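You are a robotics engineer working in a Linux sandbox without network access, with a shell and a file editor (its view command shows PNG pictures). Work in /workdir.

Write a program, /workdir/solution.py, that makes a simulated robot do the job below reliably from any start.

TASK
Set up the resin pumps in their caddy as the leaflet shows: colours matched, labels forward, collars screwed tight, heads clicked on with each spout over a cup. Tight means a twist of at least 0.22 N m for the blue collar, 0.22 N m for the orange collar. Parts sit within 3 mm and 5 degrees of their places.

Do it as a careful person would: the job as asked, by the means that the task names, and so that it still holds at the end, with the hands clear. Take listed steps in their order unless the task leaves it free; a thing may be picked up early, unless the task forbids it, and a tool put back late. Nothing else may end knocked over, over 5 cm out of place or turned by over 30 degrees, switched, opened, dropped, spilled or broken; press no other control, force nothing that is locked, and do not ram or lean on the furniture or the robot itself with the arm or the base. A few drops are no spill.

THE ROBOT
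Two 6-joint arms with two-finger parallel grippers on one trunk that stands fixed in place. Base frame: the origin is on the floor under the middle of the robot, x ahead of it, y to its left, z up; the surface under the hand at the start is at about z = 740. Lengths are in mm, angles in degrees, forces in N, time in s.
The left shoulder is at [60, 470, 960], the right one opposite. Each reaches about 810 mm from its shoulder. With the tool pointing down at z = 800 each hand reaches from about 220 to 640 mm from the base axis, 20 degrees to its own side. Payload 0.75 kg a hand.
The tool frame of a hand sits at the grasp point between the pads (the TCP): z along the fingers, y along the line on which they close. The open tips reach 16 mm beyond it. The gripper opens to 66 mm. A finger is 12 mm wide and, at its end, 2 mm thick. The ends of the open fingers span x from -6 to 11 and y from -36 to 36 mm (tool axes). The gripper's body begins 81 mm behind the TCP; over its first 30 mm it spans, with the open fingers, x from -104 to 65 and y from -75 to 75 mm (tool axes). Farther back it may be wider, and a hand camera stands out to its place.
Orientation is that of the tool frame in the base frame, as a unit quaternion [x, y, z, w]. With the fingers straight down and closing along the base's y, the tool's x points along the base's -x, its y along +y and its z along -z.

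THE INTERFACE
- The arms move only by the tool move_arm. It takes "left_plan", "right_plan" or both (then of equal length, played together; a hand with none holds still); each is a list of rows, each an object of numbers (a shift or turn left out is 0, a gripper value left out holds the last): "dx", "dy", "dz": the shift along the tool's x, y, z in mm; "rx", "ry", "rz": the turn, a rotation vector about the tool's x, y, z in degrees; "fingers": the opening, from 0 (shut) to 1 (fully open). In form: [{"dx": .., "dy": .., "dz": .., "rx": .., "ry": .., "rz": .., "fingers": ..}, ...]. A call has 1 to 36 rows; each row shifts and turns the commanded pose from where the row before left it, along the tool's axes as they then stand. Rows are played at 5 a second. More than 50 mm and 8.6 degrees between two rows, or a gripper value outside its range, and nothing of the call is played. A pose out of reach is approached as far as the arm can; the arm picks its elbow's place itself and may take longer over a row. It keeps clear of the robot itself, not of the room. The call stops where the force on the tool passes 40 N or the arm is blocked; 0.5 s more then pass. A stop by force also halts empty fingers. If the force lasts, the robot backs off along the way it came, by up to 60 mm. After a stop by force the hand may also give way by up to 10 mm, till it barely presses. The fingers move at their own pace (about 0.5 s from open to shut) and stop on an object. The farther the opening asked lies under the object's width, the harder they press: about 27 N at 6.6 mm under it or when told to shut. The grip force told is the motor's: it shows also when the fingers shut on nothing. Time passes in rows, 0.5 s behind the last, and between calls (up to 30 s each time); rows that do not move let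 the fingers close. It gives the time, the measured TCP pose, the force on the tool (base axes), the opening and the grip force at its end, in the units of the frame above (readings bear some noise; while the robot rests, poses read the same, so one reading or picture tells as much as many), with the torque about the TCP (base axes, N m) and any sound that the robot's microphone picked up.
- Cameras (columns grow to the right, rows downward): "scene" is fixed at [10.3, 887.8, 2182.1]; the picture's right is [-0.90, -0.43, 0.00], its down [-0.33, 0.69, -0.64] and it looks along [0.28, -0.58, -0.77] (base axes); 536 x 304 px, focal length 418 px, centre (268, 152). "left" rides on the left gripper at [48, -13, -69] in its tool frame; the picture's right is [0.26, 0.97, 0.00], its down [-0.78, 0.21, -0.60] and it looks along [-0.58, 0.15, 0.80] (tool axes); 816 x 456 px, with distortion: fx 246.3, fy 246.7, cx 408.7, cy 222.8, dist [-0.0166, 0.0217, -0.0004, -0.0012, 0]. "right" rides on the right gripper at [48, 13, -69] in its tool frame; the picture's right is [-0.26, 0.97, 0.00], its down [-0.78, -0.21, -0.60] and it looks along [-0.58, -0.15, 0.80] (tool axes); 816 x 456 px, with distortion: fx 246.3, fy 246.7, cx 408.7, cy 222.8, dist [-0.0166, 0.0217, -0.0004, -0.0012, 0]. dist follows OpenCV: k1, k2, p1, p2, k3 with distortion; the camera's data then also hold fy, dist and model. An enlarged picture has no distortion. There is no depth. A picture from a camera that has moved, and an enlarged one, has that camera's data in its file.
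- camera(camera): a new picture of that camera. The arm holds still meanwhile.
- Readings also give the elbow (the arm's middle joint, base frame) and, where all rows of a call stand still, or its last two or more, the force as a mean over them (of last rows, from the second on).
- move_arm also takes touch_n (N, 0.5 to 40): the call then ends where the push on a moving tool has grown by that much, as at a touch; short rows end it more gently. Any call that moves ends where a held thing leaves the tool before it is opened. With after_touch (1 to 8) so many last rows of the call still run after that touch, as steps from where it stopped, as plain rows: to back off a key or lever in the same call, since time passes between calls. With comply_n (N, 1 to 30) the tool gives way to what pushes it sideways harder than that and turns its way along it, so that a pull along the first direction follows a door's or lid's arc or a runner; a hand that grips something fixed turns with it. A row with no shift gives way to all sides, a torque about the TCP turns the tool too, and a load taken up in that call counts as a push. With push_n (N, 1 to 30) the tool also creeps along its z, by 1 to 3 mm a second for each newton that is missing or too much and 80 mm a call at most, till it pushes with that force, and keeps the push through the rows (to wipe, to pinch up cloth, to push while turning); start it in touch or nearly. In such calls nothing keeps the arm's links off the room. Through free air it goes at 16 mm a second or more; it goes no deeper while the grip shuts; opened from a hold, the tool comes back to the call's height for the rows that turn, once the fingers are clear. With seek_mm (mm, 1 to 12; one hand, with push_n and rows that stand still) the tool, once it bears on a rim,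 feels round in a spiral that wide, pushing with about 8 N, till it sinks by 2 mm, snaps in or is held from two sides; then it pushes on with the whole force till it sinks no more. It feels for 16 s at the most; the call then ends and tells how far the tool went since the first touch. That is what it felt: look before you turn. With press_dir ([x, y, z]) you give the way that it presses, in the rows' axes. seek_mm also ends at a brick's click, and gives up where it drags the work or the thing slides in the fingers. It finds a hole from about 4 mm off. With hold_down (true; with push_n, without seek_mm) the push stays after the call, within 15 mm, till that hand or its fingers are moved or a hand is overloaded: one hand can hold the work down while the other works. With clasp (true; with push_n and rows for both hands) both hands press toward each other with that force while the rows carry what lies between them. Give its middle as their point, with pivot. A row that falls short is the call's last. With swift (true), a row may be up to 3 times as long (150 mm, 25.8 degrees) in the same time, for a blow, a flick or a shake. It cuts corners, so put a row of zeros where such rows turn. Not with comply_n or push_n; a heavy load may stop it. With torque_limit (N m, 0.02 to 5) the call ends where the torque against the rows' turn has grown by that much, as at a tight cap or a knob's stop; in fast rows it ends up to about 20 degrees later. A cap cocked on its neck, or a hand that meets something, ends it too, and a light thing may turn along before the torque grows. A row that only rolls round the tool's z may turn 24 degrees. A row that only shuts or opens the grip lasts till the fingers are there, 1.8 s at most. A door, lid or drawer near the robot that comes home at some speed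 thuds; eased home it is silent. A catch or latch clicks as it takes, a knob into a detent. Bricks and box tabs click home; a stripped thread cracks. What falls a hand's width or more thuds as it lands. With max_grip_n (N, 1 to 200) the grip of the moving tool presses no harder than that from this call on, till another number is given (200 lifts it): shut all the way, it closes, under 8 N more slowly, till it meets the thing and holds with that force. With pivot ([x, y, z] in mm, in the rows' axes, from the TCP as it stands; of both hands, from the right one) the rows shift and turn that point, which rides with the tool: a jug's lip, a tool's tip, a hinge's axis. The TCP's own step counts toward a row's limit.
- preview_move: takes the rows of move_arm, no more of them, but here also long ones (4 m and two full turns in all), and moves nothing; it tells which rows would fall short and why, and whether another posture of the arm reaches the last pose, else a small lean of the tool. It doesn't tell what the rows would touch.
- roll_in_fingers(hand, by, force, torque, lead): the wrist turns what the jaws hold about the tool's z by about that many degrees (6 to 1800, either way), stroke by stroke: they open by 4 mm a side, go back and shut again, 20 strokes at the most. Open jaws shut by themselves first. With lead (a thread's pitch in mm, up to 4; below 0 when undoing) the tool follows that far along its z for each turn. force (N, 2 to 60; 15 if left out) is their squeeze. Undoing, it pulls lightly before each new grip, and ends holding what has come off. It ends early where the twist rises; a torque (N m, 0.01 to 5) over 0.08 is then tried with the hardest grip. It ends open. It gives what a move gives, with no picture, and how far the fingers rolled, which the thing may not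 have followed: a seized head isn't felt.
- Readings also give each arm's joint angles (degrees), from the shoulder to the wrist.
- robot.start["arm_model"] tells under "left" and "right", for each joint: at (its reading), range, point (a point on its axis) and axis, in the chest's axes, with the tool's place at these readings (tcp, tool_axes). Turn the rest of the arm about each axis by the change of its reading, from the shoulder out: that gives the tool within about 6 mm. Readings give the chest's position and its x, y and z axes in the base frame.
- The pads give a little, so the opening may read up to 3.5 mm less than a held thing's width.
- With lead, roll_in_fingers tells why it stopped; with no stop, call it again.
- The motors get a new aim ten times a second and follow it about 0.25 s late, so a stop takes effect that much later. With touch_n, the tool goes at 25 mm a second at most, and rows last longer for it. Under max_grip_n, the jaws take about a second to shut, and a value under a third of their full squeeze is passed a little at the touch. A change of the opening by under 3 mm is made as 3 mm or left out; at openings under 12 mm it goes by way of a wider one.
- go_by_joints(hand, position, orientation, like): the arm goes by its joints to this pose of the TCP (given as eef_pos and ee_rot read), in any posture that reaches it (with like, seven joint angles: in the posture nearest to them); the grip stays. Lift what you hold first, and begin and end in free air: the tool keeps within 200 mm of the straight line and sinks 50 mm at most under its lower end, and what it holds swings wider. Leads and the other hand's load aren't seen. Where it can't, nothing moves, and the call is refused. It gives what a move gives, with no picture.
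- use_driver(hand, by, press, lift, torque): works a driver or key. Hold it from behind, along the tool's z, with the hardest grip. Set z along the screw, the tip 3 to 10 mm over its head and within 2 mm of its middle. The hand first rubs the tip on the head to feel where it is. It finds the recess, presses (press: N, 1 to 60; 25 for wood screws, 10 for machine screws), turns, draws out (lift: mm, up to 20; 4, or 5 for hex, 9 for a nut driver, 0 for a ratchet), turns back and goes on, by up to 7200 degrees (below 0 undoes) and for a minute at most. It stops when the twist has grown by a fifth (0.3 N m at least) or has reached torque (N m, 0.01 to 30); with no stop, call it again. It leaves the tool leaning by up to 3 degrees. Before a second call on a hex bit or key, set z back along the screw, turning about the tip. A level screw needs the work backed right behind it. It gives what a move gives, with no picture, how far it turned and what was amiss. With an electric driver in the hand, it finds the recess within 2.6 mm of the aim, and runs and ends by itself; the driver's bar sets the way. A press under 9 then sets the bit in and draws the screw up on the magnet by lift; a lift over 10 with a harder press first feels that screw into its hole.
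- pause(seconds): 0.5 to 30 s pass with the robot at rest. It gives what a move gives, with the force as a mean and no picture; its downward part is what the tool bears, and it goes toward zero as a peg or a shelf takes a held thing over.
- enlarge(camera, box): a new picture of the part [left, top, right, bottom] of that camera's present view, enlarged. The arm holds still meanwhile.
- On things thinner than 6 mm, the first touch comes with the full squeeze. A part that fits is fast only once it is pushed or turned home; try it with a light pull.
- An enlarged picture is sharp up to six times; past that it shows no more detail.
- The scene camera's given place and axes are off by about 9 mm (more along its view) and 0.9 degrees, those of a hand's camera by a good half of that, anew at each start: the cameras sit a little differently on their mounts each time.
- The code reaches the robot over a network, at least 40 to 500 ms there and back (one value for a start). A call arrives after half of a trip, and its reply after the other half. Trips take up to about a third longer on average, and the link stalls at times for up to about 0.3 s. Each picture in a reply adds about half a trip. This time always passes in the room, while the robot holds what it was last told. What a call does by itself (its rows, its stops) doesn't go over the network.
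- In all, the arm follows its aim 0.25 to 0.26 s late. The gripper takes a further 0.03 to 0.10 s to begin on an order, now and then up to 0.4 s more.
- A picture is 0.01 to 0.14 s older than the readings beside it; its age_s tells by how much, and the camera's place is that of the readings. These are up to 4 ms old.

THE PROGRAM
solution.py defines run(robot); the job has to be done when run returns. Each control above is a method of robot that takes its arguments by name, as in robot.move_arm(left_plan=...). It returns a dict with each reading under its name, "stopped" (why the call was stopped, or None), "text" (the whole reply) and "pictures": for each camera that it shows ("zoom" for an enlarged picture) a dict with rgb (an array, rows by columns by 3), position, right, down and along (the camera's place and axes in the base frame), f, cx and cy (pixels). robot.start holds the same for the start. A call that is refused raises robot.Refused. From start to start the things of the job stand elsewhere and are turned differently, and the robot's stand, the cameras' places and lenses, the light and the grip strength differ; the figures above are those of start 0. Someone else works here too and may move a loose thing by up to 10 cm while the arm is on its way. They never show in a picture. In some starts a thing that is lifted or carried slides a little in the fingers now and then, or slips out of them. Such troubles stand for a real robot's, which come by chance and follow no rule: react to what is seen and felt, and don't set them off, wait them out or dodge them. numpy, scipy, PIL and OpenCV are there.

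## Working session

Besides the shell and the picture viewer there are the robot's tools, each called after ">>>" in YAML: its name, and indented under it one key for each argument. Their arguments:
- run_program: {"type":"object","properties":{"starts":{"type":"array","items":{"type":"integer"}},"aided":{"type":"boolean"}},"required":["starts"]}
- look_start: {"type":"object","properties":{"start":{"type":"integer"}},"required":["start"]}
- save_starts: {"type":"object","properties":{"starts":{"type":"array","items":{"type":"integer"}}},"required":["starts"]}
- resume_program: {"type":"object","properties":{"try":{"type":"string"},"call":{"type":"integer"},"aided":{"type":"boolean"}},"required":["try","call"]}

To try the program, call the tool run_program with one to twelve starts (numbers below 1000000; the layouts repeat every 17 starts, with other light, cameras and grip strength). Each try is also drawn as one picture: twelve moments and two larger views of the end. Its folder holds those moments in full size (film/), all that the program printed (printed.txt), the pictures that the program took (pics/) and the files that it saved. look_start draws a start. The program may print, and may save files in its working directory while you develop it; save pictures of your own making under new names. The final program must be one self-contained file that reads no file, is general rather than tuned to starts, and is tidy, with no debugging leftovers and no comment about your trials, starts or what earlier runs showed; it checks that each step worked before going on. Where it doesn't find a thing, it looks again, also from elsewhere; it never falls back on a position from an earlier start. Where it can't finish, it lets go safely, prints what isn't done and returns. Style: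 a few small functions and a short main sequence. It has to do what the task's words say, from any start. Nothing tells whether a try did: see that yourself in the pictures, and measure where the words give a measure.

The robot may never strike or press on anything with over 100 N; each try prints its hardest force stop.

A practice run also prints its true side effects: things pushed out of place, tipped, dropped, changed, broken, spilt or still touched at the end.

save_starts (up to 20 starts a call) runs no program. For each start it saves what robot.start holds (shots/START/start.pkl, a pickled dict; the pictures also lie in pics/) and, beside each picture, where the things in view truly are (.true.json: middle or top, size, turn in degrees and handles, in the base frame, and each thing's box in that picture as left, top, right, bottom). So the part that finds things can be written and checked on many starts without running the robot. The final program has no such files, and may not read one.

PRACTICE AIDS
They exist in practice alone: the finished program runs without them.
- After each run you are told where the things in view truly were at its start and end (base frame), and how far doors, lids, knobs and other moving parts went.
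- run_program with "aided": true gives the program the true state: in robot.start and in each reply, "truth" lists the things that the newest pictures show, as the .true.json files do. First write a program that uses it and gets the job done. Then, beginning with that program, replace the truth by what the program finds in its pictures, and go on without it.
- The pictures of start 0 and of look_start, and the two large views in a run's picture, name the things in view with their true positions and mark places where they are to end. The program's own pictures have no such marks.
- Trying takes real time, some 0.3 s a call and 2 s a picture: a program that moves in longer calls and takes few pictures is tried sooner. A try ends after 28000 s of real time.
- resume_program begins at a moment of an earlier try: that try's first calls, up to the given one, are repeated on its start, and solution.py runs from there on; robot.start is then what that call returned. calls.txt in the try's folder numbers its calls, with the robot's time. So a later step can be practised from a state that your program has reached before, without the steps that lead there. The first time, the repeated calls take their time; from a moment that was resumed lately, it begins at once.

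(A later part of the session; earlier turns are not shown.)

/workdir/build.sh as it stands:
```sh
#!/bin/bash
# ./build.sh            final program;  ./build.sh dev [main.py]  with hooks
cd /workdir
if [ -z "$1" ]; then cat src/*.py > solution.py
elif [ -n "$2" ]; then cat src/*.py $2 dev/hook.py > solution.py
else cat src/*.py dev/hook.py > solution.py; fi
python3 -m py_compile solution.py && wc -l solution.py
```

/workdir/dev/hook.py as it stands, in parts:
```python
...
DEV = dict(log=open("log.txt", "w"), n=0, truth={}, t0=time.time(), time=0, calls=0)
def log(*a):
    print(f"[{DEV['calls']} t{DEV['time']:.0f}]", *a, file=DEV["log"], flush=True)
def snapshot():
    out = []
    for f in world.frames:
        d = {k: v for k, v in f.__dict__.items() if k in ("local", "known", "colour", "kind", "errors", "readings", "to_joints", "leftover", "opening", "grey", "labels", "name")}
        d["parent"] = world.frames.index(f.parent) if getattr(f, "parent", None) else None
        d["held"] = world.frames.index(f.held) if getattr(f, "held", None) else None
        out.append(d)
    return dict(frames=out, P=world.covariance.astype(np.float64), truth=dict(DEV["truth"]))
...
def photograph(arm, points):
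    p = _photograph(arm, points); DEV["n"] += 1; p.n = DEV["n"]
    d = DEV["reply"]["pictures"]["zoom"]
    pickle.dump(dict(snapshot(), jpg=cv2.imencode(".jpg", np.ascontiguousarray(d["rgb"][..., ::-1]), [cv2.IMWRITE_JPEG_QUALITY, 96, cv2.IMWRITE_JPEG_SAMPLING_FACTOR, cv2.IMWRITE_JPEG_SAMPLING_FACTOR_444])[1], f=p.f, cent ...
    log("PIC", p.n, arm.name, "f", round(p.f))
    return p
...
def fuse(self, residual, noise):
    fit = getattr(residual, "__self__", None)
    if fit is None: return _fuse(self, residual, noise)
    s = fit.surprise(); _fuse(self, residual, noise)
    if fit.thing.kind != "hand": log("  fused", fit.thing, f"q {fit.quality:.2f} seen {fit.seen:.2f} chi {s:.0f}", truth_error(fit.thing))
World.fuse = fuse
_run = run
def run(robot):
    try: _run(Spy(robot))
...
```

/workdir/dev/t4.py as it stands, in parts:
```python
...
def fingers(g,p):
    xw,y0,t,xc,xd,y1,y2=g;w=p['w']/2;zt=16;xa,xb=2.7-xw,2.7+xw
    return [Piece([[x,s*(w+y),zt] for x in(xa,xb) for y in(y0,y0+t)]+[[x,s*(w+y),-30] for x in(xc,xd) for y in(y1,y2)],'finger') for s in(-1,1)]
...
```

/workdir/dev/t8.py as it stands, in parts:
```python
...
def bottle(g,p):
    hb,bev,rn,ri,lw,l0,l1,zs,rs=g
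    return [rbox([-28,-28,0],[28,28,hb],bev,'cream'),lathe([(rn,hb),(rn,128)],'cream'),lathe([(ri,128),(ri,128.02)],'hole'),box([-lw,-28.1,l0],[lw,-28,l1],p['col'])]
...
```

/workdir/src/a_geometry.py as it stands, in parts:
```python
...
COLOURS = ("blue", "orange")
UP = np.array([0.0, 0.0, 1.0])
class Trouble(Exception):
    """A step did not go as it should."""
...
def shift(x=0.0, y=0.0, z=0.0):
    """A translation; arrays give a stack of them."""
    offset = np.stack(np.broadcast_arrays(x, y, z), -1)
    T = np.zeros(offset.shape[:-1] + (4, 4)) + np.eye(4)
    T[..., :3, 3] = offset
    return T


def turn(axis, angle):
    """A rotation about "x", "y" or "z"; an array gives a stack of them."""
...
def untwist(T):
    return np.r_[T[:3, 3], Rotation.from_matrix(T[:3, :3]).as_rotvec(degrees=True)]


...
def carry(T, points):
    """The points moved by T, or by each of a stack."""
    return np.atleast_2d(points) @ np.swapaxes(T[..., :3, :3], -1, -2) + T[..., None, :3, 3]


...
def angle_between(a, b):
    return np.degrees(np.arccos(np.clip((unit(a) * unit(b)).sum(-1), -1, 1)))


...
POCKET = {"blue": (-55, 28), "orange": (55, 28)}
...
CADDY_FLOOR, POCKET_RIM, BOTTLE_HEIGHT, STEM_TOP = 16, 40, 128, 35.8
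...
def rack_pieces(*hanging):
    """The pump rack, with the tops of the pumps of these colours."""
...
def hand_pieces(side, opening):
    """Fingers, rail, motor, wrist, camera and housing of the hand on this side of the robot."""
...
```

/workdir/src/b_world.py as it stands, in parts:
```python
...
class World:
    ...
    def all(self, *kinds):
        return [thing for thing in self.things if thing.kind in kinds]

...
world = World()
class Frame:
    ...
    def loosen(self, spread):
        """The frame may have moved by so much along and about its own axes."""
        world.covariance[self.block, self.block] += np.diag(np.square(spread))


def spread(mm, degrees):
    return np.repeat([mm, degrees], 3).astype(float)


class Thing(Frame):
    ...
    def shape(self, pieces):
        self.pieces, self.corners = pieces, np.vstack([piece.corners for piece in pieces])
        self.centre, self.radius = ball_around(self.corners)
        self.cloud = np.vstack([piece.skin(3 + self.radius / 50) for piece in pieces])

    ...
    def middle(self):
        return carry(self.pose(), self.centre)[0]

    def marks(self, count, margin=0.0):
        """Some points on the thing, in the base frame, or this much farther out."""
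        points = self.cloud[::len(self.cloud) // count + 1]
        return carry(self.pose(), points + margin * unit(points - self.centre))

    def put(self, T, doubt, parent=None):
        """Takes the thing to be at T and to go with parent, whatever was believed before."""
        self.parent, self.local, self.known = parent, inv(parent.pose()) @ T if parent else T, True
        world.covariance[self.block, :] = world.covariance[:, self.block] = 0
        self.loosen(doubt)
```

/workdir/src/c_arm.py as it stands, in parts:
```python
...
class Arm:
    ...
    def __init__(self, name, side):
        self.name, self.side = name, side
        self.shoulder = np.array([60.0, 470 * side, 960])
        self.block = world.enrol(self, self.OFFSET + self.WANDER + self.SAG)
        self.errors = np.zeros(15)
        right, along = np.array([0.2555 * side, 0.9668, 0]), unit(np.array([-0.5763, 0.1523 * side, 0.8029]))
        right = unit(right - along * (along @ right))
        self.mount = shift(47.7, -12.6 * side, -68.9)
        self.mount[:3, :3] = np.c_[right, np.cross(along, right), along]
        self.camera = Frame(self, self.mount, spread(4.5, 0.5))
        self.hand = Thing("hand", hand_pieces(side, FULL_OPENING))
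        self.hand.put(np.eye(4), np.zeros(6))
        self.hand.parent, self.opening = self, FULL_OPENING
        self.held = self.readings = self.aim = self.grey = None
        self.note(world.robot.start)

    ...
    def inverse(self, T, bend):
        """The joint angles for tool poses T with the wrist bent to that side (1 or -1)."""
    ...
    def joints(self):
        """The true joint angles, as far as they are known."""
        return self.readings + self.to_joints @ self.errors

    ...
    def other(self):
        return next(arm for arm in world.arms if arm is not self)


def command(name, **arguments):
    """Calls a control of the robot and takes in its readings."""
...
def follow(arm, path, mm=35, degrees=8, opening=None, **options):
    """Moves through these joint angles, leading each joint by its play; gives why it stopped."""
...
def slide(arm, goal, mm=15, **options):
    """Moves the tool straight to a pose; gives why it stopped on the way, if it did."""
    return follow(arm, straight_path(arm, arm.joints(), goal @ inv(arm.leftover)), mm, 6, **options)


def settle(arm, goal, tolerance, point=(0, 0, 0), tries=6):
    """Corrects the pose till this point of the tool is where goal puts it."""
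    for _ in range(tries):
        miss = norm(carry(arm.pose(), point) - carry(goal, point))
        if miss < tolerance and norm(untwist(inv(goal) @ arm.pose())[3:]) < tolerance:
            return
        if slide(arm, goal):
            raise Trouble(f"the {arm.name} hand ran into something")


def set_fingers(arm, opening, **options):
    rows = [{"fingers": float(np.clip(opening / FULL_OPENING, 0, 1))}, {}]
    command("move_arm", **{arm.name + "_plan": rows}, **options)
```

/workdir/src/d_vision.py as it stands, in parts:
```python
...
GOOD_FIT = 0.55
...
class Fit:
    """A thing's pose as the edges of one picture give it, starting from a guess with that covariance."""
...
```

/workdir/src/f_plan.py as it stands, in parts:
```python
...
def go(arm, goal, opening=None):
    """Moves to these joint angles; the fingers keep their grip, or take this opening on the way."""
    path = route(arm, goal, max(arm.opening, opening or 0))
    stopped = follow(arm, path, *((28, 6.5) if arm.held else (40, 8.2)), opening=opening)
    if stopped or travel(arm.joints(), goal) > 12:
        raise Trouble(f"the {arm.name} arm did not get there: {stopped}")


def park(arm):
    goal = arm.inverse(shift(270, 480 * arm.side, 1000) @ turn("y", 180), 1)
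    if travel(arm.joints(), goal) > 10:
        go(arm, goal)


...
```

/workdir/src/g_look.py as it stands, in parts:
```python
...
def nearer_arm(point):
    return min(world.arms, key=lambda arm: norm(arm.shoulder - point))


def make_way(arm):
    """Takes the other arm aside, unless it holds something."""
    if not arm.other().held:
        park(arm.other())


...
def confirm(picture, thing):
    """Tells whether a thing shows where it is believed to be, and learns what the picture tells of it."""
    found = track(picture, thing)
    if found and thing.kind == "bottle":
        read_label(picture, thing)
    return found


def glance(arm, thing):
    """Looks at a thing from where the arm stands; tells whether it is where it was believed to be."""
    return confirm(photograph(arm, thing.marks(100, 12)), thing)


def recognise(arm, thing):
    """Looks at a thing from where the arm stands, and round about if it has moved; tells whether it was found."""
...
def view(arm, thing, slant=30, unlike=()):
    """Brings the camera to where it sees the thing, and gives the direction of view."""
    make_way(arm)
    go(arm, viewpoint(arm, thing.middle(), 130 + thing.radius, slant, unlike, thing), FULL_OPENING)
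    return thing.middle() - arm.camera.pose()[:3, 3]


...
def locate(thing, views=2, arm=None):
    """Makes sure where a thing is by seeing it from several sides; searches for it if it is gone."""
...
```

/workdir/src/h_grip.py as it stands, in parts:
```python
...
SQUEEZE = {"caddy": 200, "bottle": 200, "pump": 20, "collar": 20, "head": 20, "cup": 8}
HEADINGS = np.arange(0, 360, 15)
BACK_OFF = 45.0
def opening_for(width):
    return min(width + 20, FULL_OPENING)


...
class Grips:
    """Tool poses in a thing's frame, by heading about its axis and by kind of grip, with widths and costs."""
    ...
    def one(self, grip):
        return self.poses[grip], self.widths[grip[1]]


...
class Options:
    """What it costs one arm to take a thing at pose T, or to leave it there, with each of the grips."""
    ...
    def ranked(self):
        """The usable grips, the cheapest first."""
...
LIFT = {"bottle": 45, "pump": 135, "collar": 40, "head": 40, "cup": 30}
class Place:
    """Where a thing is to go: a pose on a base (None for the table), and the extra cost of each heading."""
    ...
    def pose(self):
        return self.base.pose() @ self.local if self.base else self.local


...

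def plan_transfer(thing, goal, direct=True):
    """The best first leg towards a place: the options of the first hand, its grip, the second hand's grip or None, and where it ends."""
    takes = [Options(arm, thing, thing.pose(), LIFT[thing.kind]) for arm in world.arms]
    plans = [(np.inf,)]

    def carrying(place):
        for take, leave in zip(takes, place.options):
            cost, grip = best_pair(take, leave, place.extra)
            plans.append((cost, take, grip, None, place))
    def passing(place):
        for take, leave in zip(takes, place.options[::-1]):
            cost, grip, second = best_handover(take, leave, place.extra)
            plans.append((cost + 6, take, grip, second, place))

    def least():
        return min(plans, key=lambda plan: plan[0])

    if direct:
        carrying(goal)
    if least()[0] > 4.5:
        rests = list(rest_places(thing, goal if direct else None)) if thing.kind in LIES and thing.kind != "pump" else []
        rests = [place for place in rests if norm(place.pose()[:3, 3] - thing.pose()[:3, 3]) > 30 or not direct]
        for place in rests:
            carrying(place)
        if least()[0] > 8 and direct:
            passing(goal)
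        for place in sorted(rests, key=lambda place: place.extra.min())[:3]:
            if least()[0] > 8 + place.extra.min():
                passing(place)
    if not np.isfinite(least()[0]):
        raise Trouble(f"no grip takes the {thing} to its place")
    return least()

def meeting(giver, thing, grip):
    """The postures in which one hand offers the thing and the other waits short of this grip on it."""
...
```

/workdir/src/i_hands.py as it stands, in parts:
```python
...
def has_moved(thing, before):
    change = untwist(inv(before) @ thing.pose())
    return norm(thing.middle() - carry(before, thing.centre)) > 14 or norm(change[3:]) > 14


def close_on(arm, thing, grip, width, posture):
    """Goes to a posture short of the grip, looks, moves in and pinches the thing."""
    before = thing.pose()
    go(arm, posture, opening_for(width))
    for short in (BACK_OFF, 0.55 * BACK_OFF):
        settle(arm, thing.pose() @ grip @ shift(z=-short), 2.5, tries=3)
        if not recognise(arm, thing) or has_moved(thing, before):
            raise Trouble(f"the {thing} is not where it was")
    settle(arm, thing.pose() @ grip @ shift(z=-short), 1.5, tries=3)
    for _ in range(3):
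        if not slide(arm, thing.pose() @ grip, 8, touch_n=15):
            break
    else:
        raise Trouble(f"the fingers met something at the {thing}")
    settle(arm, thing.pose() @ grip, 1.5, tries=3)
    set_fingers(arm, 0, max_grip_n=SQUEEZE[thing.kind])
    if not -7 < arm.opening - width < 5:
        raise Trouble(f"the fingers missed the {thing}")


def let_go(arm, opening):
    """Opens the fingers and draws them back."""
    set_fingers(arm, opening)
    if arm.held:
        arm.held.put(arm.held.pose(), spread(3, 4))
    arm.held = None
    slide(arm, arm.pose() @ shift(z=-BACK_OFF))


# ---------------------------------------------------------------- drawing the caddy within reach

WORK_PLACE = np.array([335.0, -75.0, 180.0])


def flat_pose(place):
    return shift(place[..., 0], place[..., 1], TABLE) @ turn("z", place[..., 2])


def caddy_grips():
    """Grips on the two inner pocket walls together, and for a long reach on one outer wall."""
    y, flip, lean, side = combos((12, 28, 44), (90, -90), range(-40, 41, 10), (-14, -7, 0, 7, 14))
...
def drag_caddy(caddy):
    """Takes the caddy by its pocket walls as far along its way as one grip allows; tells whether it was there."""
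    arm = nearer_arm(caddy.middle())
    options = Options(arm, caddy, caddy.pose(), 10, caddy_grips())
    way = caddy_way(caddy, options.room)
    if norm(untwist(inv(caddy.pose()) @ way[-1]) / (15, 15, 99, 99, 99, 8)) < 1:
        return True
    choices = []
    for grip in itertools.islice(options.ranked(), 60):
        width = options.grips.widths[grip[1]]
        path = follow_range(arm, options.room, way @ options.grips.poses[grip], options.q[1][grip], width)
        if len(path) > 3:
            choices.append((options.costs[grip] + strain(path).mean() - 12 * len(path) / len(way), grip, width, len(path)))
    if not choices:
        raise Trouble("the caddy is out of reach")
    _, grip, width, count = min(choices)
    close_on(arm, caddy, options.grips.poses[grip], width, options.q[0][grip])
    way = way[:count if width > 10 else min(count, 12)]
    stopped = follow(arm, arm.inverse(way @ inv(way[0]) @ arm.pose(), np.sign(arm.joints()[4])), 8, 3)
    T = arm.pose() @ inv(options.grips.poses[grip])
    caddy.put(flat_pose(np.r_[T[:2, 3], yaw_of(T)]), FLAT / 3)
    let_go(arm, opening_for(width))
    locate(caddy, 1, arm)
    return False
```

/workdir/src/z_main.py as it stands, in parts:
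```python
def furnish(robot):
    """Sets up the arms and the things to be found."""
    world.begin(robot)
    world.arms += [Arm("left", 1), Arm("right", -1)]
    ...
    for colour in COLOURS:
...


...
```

```bash
cd /workdir; python3 - <<'E'
p='src/i_hands.py';s=open(p).read()
a=s.index('def close_on');b=s.index('# ---------------------------------------------------------------- drawing')
s=s[:a]+'''def close_on(arm, thing, grip, width, posture):
    """Goes to a posture short of the grip, looks, moves in and pinches the thing."""
    before = thing.pose()
    make_way(arm)
    go(arm, posture, opening_for(width))
    for short in (BACK_OFF, 0.55 * BACK_OFF):
        settle(arm, thing.pose() @ grip @ shift(z=-short), 3, tries=2)
        if not recognise(arm, thing) or has_moved(thing, before):
            raise Trouble(f"the {thing} is not where it was")
    settle(arm, thing.pose() @ grip @ shift(z=-short), 2, tries=3)
    if settle(arm, thing.pose() @ grip, 1.8, tries=4, blocked=7) > 5:
        raise Trouble(f"the fingers met something at the {thing}")
    set_fingers(arm, 0, max_grip_n=SQUEEZE[thing.kind])
    if not -7 < arm.opening - width < 5:
        raise Trouble(f"the fingers missed the {thing}")


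def hold(arm, thing, grip):
    """From now on the thing goes with this hand."""
    thing.put(arm.pose() @ inv(grip), spread(2, 3), arm)
    arm.held, arm.width = thing, arm.opening


def check_grip(arm):
    """Measures how the held thing sits in the fingers."""
    thing = arm.held
    if arm.opening < arm.width - 5:
        raise Trouble(f"the {thing} has slipped out of the fingers")
    thing.loosen(spread(1.5, 2))
    picture = photograph(arm, thing.marks(100, 15))
    if confirm(picture, thing):
        return
    slips = [arm.pose() @ shift(z=out) @ turn("y", tip) @ thing.local for out in (0, 8) for tip in (0, -12, 12, -28, 28)]
    fit = max((Fit(picture, thing, T, np.diag(spread(4, 6) ** 2)) for T in slips), key=lambda fit: fit.quality)
    if fit.quality < GOOD_FIT:
        raise Trouble(f"the {thing} does not show in the fingers")
    thing.put(fit.T, spread(4, 6), arm)
    world.fuse(fit.residual, fit.noise)


def let_go(arm, opening):
    """Opens the fingers and draws them back."""
    set_fingers(arm, opening)
    if arm.held and arm.held.parent is arm:
        arm.held.put(arm.held.pose(), spread(3, 4))
    arm.held = None
    slide(arm, arm.pose() @ shift(z=-BACK_OFF))


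def pick_up(thing, options, grip):
    arm, (pose, width) = options.arm, options.grips.one(grip)
    close_on(arm, thing, pose, width, options.q[0][grip])
    hold(arm, thing, pose)
    slide(arm, shift(z=LIFT[thing.kind]) @ arm.pose(), 10)
    check_grip(arm)


def hand_over(giver, grip, width):
    """Passes what one hand holds to the other, which takes it with this grip."""
    thing, taker = giver.held, giver.other()
    offering, waiting = meeting(giver, thing, grip)
    go(giver, offering)
    check_grip(giver)
    close_on(taker, thing, grip, width, waiting)
    hold(taker, thing, grip)
    let_go(giver, opening_for(giver.width))
    check_grip(taker)
    park(giver)


def press(arm, force, **options):
    """Pushes straight down with this force."""
    down = (-arm.pose()[2, :3]).tolist()
    arm.aim = None
    return command("move_arm", **{arm.name + "_plan": [{}] * 6}, push_n=force, press_dir=down, **options)


def set_down(arm, place):
    """Lowers the held thing into its place, looking at both on the way, and tells how far it stays above it."""
    thing = arm.held
    grips = Grips(inv(thing.local)[None], [arm.width], place.extra[:, None])
    options = Options(arm, thing, place.pose(), place.heights[0], grips)
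    heading = next(options.ranked(), None)
    if heading is None:
        raise Trouble(f"the {thing} cannot be set down as it is held")
    make_way(arm)
    go(arm, options.q[2][heading])

    def lower(height, tolerance, **limits):
        goal = shift(z=height) @ place.pose() @ turn("z", HEADINGS[heading[0]]) @ inv(thing.local)
        return settle(arm, goal, tolerance, thing.local[:3, 3], **limits)

    for height in place.heights:
        check_grip(arm)
        if place.base:
            glance(arm, place.base)
        lower(height, 1.5, blocked=8)
    check_grip(arm)
    lower(height, 1.0, blocked=8)
    lower(-2, 0, tries=1)
    if place.base and thing.pose()[2, 3] - place.pose()[2, 3] > 3:
        press(arm, 10, seek_mm=5)
    return thing.pose()[2, 3] - place.pose()[2, 3]


def bring(thing, make_place):
    """Carries a thing into its place, by way of a rest or of the other hand if need be; gives the arm that holds it there."""
    for _ in range(4):
        locate(thing, 1)
        goal = make_place()
        _, options, grip, second, place = plan_transfer(thing, goal)
        arm = options.arm
        pick_up(thing, options, grip)
        if second:
            hand_over(arm, *options.grips.one(second))
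            arm = arm.other()
        set_down(arm, place)
        if place is goal:
            return arm
        let_go(arm, opening_for(arm.width))
    raise Trouble(f"the {thing} does not get to its place")


'''+s[b:]
s=s.replace('''    stopped = follow(arm, arm.inverse(way @ inv(way[0]) @ arm.pose(), np.sign(arm.joints()[4])), 8, 3)
''','''    poses = way @ inv(way[0]) @ arm.pose()
    if not follow(arm, arm.inverse(poses, np.sign(arm.joints()[4])), 8, 3):
        slide(arm, poses[-1], 8)
    relax(arm)
''')
s=s.replace("(15, 15, 99, 99, 99, 8)","(22, 22, 99, 99, 99, 10)")
open(p,'w').write(s)

p='src/c_arm.py';s=open(p).read()
a=s.index('def settle');b=s.index('def set_fingers')
s=s[:a]+'''def settle(arm, goal, tolerance, point=(0, 0, 0), tries=6, blocked=np.inf):
    """Corrects the pose till this point of the tool is where goal puts it; gives the distance that is left."""
    for done in range(tries + 1):
        miss = norm(carry(arm.pose(), point) - carry(goal, point))
        there = miss < tolerance and norm(untwist(inv(goal) @ arm.pose())[3:]) < max(tolerance, 1.5)
        if there or done == tries or done > 1 and miss > blocked:
            return miss
        if slide(arm, goal, 10):
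            raise Trouble(f"the {arm.name} hand ran into something")


def relax(arm):
    """Gives way to whatever the hand pushes against."""
    command("move_arm", **{arm.name + "_plan": [{}] * 6}, comply_n=1)
    arm.aim = None


'''+s[b:]
s=s.replace("self.held = self.readings","self.held = self.width = self.readings")
open(p,'w').write(s)
p='dev/hook.py';s=open(p).read()
s=s.replace('"labels", "name")','"labels", "name", "width", "aim", "front")')
s=s.replace('''_run = run
''','''def traced(name):
    f = globals()[name]
    def g(*a, **k):
        show = lambda v: getattr(v, "name", None) or (str(v) if isinstance(v, (Thing, str, int, float)) else "")
        t = time.process_time()
        if name in MARK: pickle.dump(snapshot(), open(f"s{DEV['calls']:03d}.pkl", "wb"))
        if name != "settle": log(">>", name, *[show(v) for v in a])
        try: r = f(*a, **k)
        except Trouble as e:
            log("!!", name, e); raise
        if name == "plan_transfer": log("<< plan", round(r[0], 1), r[1].arm.name, describe(r[1].grips, r[2]), r[3] and describe(r[1].grips, r[3]), r[4].pose()[:3, 3], f"cpu {time.process_time() - t:.1f}")
        elif name in ("set_down", "settle"): log("<<", name, r if r is None else round(r, 1))
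        return r
    globals()[name] = g
def describe(g, k):
    T = g.poses[k]; return f"w{g.widths[k[1]]} h{k[0] * 15} lean{angle_between(T[:3, 2], -UP) * (1 if T[2, 0] < 0 else -1):.0f} at{T[:3, 3]}"
MARK = ("drag_caddy", "bring", "tighten", "click_on", "fit_bottle", "fit_pump", "fit_collar", "fit_head", "fit_cup")
for name in MARK + ("plan_transfer", "pick_up", "hand_over", "set_down", "locate", "let_go", "settle", "recover"):
    if name in globals(): traced(name)
def resume(robot, path):
    """world as it was at a mark of an earlier try"""
    furnish(robot); d = pickle.loads(path)
    for f, v in zip(world.frames, d["frames"]):
        v = dict(v); p, h = v.pop("parent"), v.pop("held"); f.__dict__.update(v)
        if isinstance(f, Arm): f.held = world.frames[h] if h else None; f.true_pose = None; f.hand.shape(hand_pieces(f.side, f.opening))
        else: f.parent = world.frames[p] if p is not None else None
    world.covariance = d["P"].copy(); world.one("rack").shape(rack_pieces()); DEV["truth"].update(d["truth"])
_run = run
''')
open(p,'w').write(s)
E
cat > src/j_steps.py <<'E'
# ---------------------------------------------------------------- the steps of the leaflet

def label_of(bottle):
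    """The colour of a bottle's label and the turn that brings it to the front, if it has been seen."""
    face, colour = np.unravel_index(bottle.labels[:, :2].argmax(), (4, 2))
    if bottle.labels[face, colour] > max(12, bottle.labels[face, 2]):
        return COLOURS[colour], turn("z", -90 * face)


def learn_label(bottle):
    """Looks at a bottle from all sides till its label shows; stands it somewhere else if it does not."""
    for _ in range(3):
        directions = []
        for _ in range(4):
            if label_of(bottle):
                return label_of(bottle)
            arm = nearer_arm(bottle.middle())
            directions.append(view(arm, bottle, 55, directions))
            recognise(arm, bottle)
        if not label_of(bottle):
            bring(bottle, None)
    raise Trouble("a bottle's label cannot be read")


def fit_bottle(bottle):
    caddy = world.one("caddy")

    def pocket():
        bottle.colour, front = learn_label(bottle)
        return Place(bottle, caddy, shift(*POCKET[bottle.colour], CADDY_FLOOR) @ front, (42, 29))

    arm = bring(bottle, pocket)
    let_go(arm, opening_for(arm.width))
    locate(bottle, 1)
    log("RESULT", bottle, untwist(inv(caddy.pose() @ shift(*POCKET[bottle.colour], CADDY_FLOOR) @ label_of(bottle)[1]) @ bottle.pose()))


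E
python3 - <<'E'
p='/workdir/src/z_main.py';s=open(p).read()
s+='''    for bottle in sorted(world.all("bottle"), key=lambda bottle: bottle.middle()[0]):
        fit_bottle(bottle)
'''
open(p,'w').write(s)
p='/workdir/src/i_hands.py';s=open(p).read()
s=s.replace('''        goal = make_place()
        _, options, grip, second, place = plan_transfer(thing, goal)''','''        goal = make_place and make_place()
        _, options, grip, second, place = plan_transfer(thing, goal)''').replace('''        let_go(arm, opening_for(arm.width))
    raise''','''        let_go(arm, opening_for(arm.width))
        if not goal:
            return locate(thing, 1)
    raise''')
open(p,'w').write(s)
p='/workdir/src/h_grip.py';s=open(p).read()
s=s.replace("def plan_transfer(thing, goal, direct=True):","def plan_transfer(thing, goal):").replace("if direct:","if goal:").replace("goal if direct else None","goal").replace(" or not direct]","]").replace("and direct:","and goal:")
open(p,'w').write(s)
E
./build.sh dev
```

```text
1848 solution.py
```

>>> run_program:
  starts: [0,2,11]
  aided: true

```text
start 0: the program ran to its end; ended at 366 s after 191 calls; force stops 0; side effects: none; picture: runs/016_start0/film.png
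truly, at the start (base frame, mm): pump caddy middle [482.0, -96.0, 760.0], turned -165.0 degrees; square resin bottle middle [627.0, 120.0, 812.0], turned -43.0 degrees; blue pump middle [621.0, -404.0, 830.0], turned -87.0 degrees; dosing cup middle [490.0, 148.0, 769.0], turned -107.0 degrees; square hardener bottle middle [512.0, 238.0, 812.0], turned -83.0 degrees; orange pump middle [616.0, -324.0, 830.0], turned -87.0 degrees; dosing cup middle [399.0, 272.0, 756.0], turned 65.0 degrees; blue collar middle [421.0, -298.0, 754.0], turned 157.0 degrees; blue pump head middle [514.0, -355.0, 771.0], turned 93.0 degrees; orange collar middle [432.0, -445.0, 755.0], turned 174.0 degrees; orange pump head middle [537.0, -470.0, 753.0], turned -111.0 degrees; bottle board middle [531.0, 173.0, 744.0], turned -97.0 degrees; pump board middle [543.0, -368.0, 806.0], turned -87.0 degrees
truly, at the end (base frame, mm): pump caddy middle [327.0, -70.0, 760.0], turned 179.0 degrees; square resin bottle middle [357.0, -99.0, 816.0], turned 179.0 degrees; blue pump middle [621.0, -404.0, 830.0], turned -87.0 degrees; dosing cup middle [490.0, 148.0, 769.0], turned -107.0 degrees; square hardener bottle middle [271.0, -97.0, 820.0], turned 179.0 degrees; orange pump middle [616.0, -324.0, 830.0], turned -87.0 degrees; dosing cup middle [399.0, 272.0, 756.0], turned 65.0 degrees; blue collar middle [421.0, -298.0, 754.0], turned 157.0 degrees; blue pump head middle [514.0, -355.0, 771.0], turned 93.0 degrees; orange pump head middle [537.0, -470.0, 753.0], turned -111.0 degrees; pump board middle [543.0, -368.0, 806.0], turned -87.0 degrees; bottle board middle [531.0, 173.0, 744.0], turned -97.0 degrees
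Traceback (most recent call last):
  File "solution.py", line 1844, in run
    try: _run(Spy(robot))
         ~~~~^^^^^^^^^^^^
  File "solution.py", line 1754, in run
    fit_bottle(bottle)
    ~~~~~~~~~~^^^^^^^^
  File "solution.py", line 1822, in g
    try: r = f(*a, **k)
             ~^^^^^^^^^
  File "solution.py", line 1731, in fit_bottle
    log("RESULT", bottle, untwist(inv(caddy.pose() @ shift(*POCKET[bottle.colour], CADDY_FLOOR) @ label_of(bottle)[1]) @ bottle.pose()))
                                                                                                  ~~~~~~~~~~~~~~~~^^^
TypeError: 'NoneType' object is not subscriptable

start 2: the program ran to its end; ended at 307 s after 201 calls; force stops 0; side effects: none; picture: runs/016_start2/film.png
truly, at the start (base frame, mm): pump caddy middle [625.0, -94.0, 760.0], turned -103.0 degrees; square resin bottle middle [670.0, 126.0, 812.0], turned 176.0 degrees; blue pump middle [642.0, -388.0, 830.0], turned -93.0 degrees; dosing cup middle [456.0, 58.0, 769.0], turned -93.0 degrees; square hardener bottle middle [610.0, 238.0, 812.0], turned -111.0 degrees; orange pump middle [647.0, -308.0, 830.0], turned -93.0 degrees; dosing cup middle [497.0, 142.0, 769.0], turned 81.0 degrees; blue collar middle [634.0, -446.0, 757.0], turned 133.0 degrees; blue pump head middle [501.0, -327.0, 758.0], turned -123.0 degrees; orange collar middle [458.0, -250.0, 754.0], turned -85.0 degrees; orange pump head middle [558.0, -413.0, 758.0], turned 108.0 degrees; pump board middle [570.0, -343.0, 806.0], turned -93.0 degrees
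truly, at the end (base frame, mm): pump caddy middle [324.0, -73.0, 760.0], turned 180.0 degrees; square resin bottle middle [670.0, 126.0, 812.0], turned 176.0 degrees; blue pump middle [642.0, -388.0, 830.0], turned -93.0 degrees; dosing cup middle [456.0, 58.0, 769.0], turned -93.0 degrees; square hardener bottle middle [268.0, 45.0, 778.0], turned -177.0 degrees; orange pump middle [647.0, -308.0, 830.0], turned -93.0 degrees; dosing cup middle [497.0, 142.0, 769.0], turned 81.0 degrees; blue collar middle [634.0, -446.0, 757.0], turned 133.0 degrees; blue pump head middle [501.0, -327.0, 758.0], turned -123.0 degrees; orange collar middle [458.0, -250.0, 754.0], turned -85.0 degrees; orange pump head middle [558.0, -413.0, 758.0], turned 108.0 degrees; pump board middle [570.0, -343.0, 806.0], turned -93.0 degrees
Traceback (most recent call last):
  File "solution.py", line 1844, in run
    try: _run(Spy(robot))
         ~~~~^^^^^^^^^^^^
  File "solution.py", line 1754, in run
    fit_bottle(bottle)
    ~~~~~~~~~~^^^^^^^^
  File "solution.py", line 1822, in g
    try: r = f(*a, **k)
             ~^^^^^^^^^
  File "solution.py", line 1731, in fit_bottle
    log("RESULT", bottle, untwist(inv(caddy.pose() @ shift(*POCKET[bottle.colour], CADDY_FLOOR) @ label_of(bottle)[1]) @ bottle.pose()))
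                                                                                                  ~~~~~~~~~~~~~~~~^^^
TypeError: 'NoneType' object is not subscriptable

start 11: the program ran to its end; ended at 157 s after 100 calls; force stops 0; side effects: none; picture: runs/016_start11/film.png
truly, at the start (base frame, mm): pump caddy middle [570.0, -106.0, 760.0], turned -90.0 degrees; square resin bottle middle [579.0, 102.0, 812.0], turned -85.0 degrees; blue pump middle [595.0, -378.0, 830.0], turned -85.0 degrees; dosing cup middle [474.0, 111.0, 769.0], turned -56.0 degrees; square hardener bottle middle [495.0, 236.0, 812.0], turned 156.0 degrees; orange pump middle [588.0, -298.0, 830.0], turned -85.0 degrees; dosing cup middle [415.0, 212.0, 769.0], turned -12.0 degrees; blue collar middle [402.0, -257.0, 754.0], turned -13.0 degrees; blue pump head middle [369.0, -458.0, 752.0], turned -138.0 degrees; orange collar middle [602.0, -443.0, 755.0], turned 12.0 degrees; orange pump head middle [515.0, -400.0, 769.0], turned -64.0 degrees; bottle board middle [507.0, 137.0, 744.0], turned -94.0 degrees; pump board middle [517.0, -344.0, 806.0], turned -85.0 degrees; leaflet middle [762.0, -18.0, 873.0], turned -89.0 degrees
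truly, at the end (base frame, mm): pump caddy middle [570.0, -106.0, 760.0], turned -90.0 degrees; square resin bottle middle [579.0, 102.0, 812.0], turned -85.0 degrees; blue pump middle [595.0, -378.0, 830.0], turned -85.0 degrees; dosing cup middle [474.0, 111.0, 769.0], turned -56.0 degrees; square hardener bottle middle [495.0, 236.0, 812.0], turned 156.0 degrees; orange pump middle [588.0, -298.0, 830.0], turned -85.0 degrees; dosing cup middle [415.0, 212.0, 769.0], turned -12.0 degrees; blue collar middle [402.0, -257.0, 754.0], turned -13.0 degrees; blue pump head middle [369.0, -458.0, 752.0], turned -138.0 degrees; orange collar middle [602.0, -443.0, 755.0], turned 12.0 degrees; orange pump head middle [515.0, -400.0, 769.0], turned -64.0 degrees; pump board middle [517.0, -344.0, 806.0], turned -85.0 degrees
Traceback (most recent call last):
  File "solution.py", line 1844, in run
    try: _run(Spy(robot))
         ~~~~^^^^^^^^^^^^
  File "solution.py", line 1748, in run
    survey()
    ~~~~~~^^
  File "solution.py", line 1257, in survey
    locate(rack, 1)
    ~~~~~~^^^^^^^^^
  File "solution.py", line 1822, in g
    try: r = f(*a, **k)
             ~^^^^^^^^^
  File "solution.py", line 1224, in locate
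    search(thing, near=last)
    ~~~~~~^^^^^^^^^^^^^^^^^^
  File "solution.py", line 1217, in search
    raise Trouble("cannot find the " + ", ".join(missing))
<run_path>.Trouble: cannot find the rack
```

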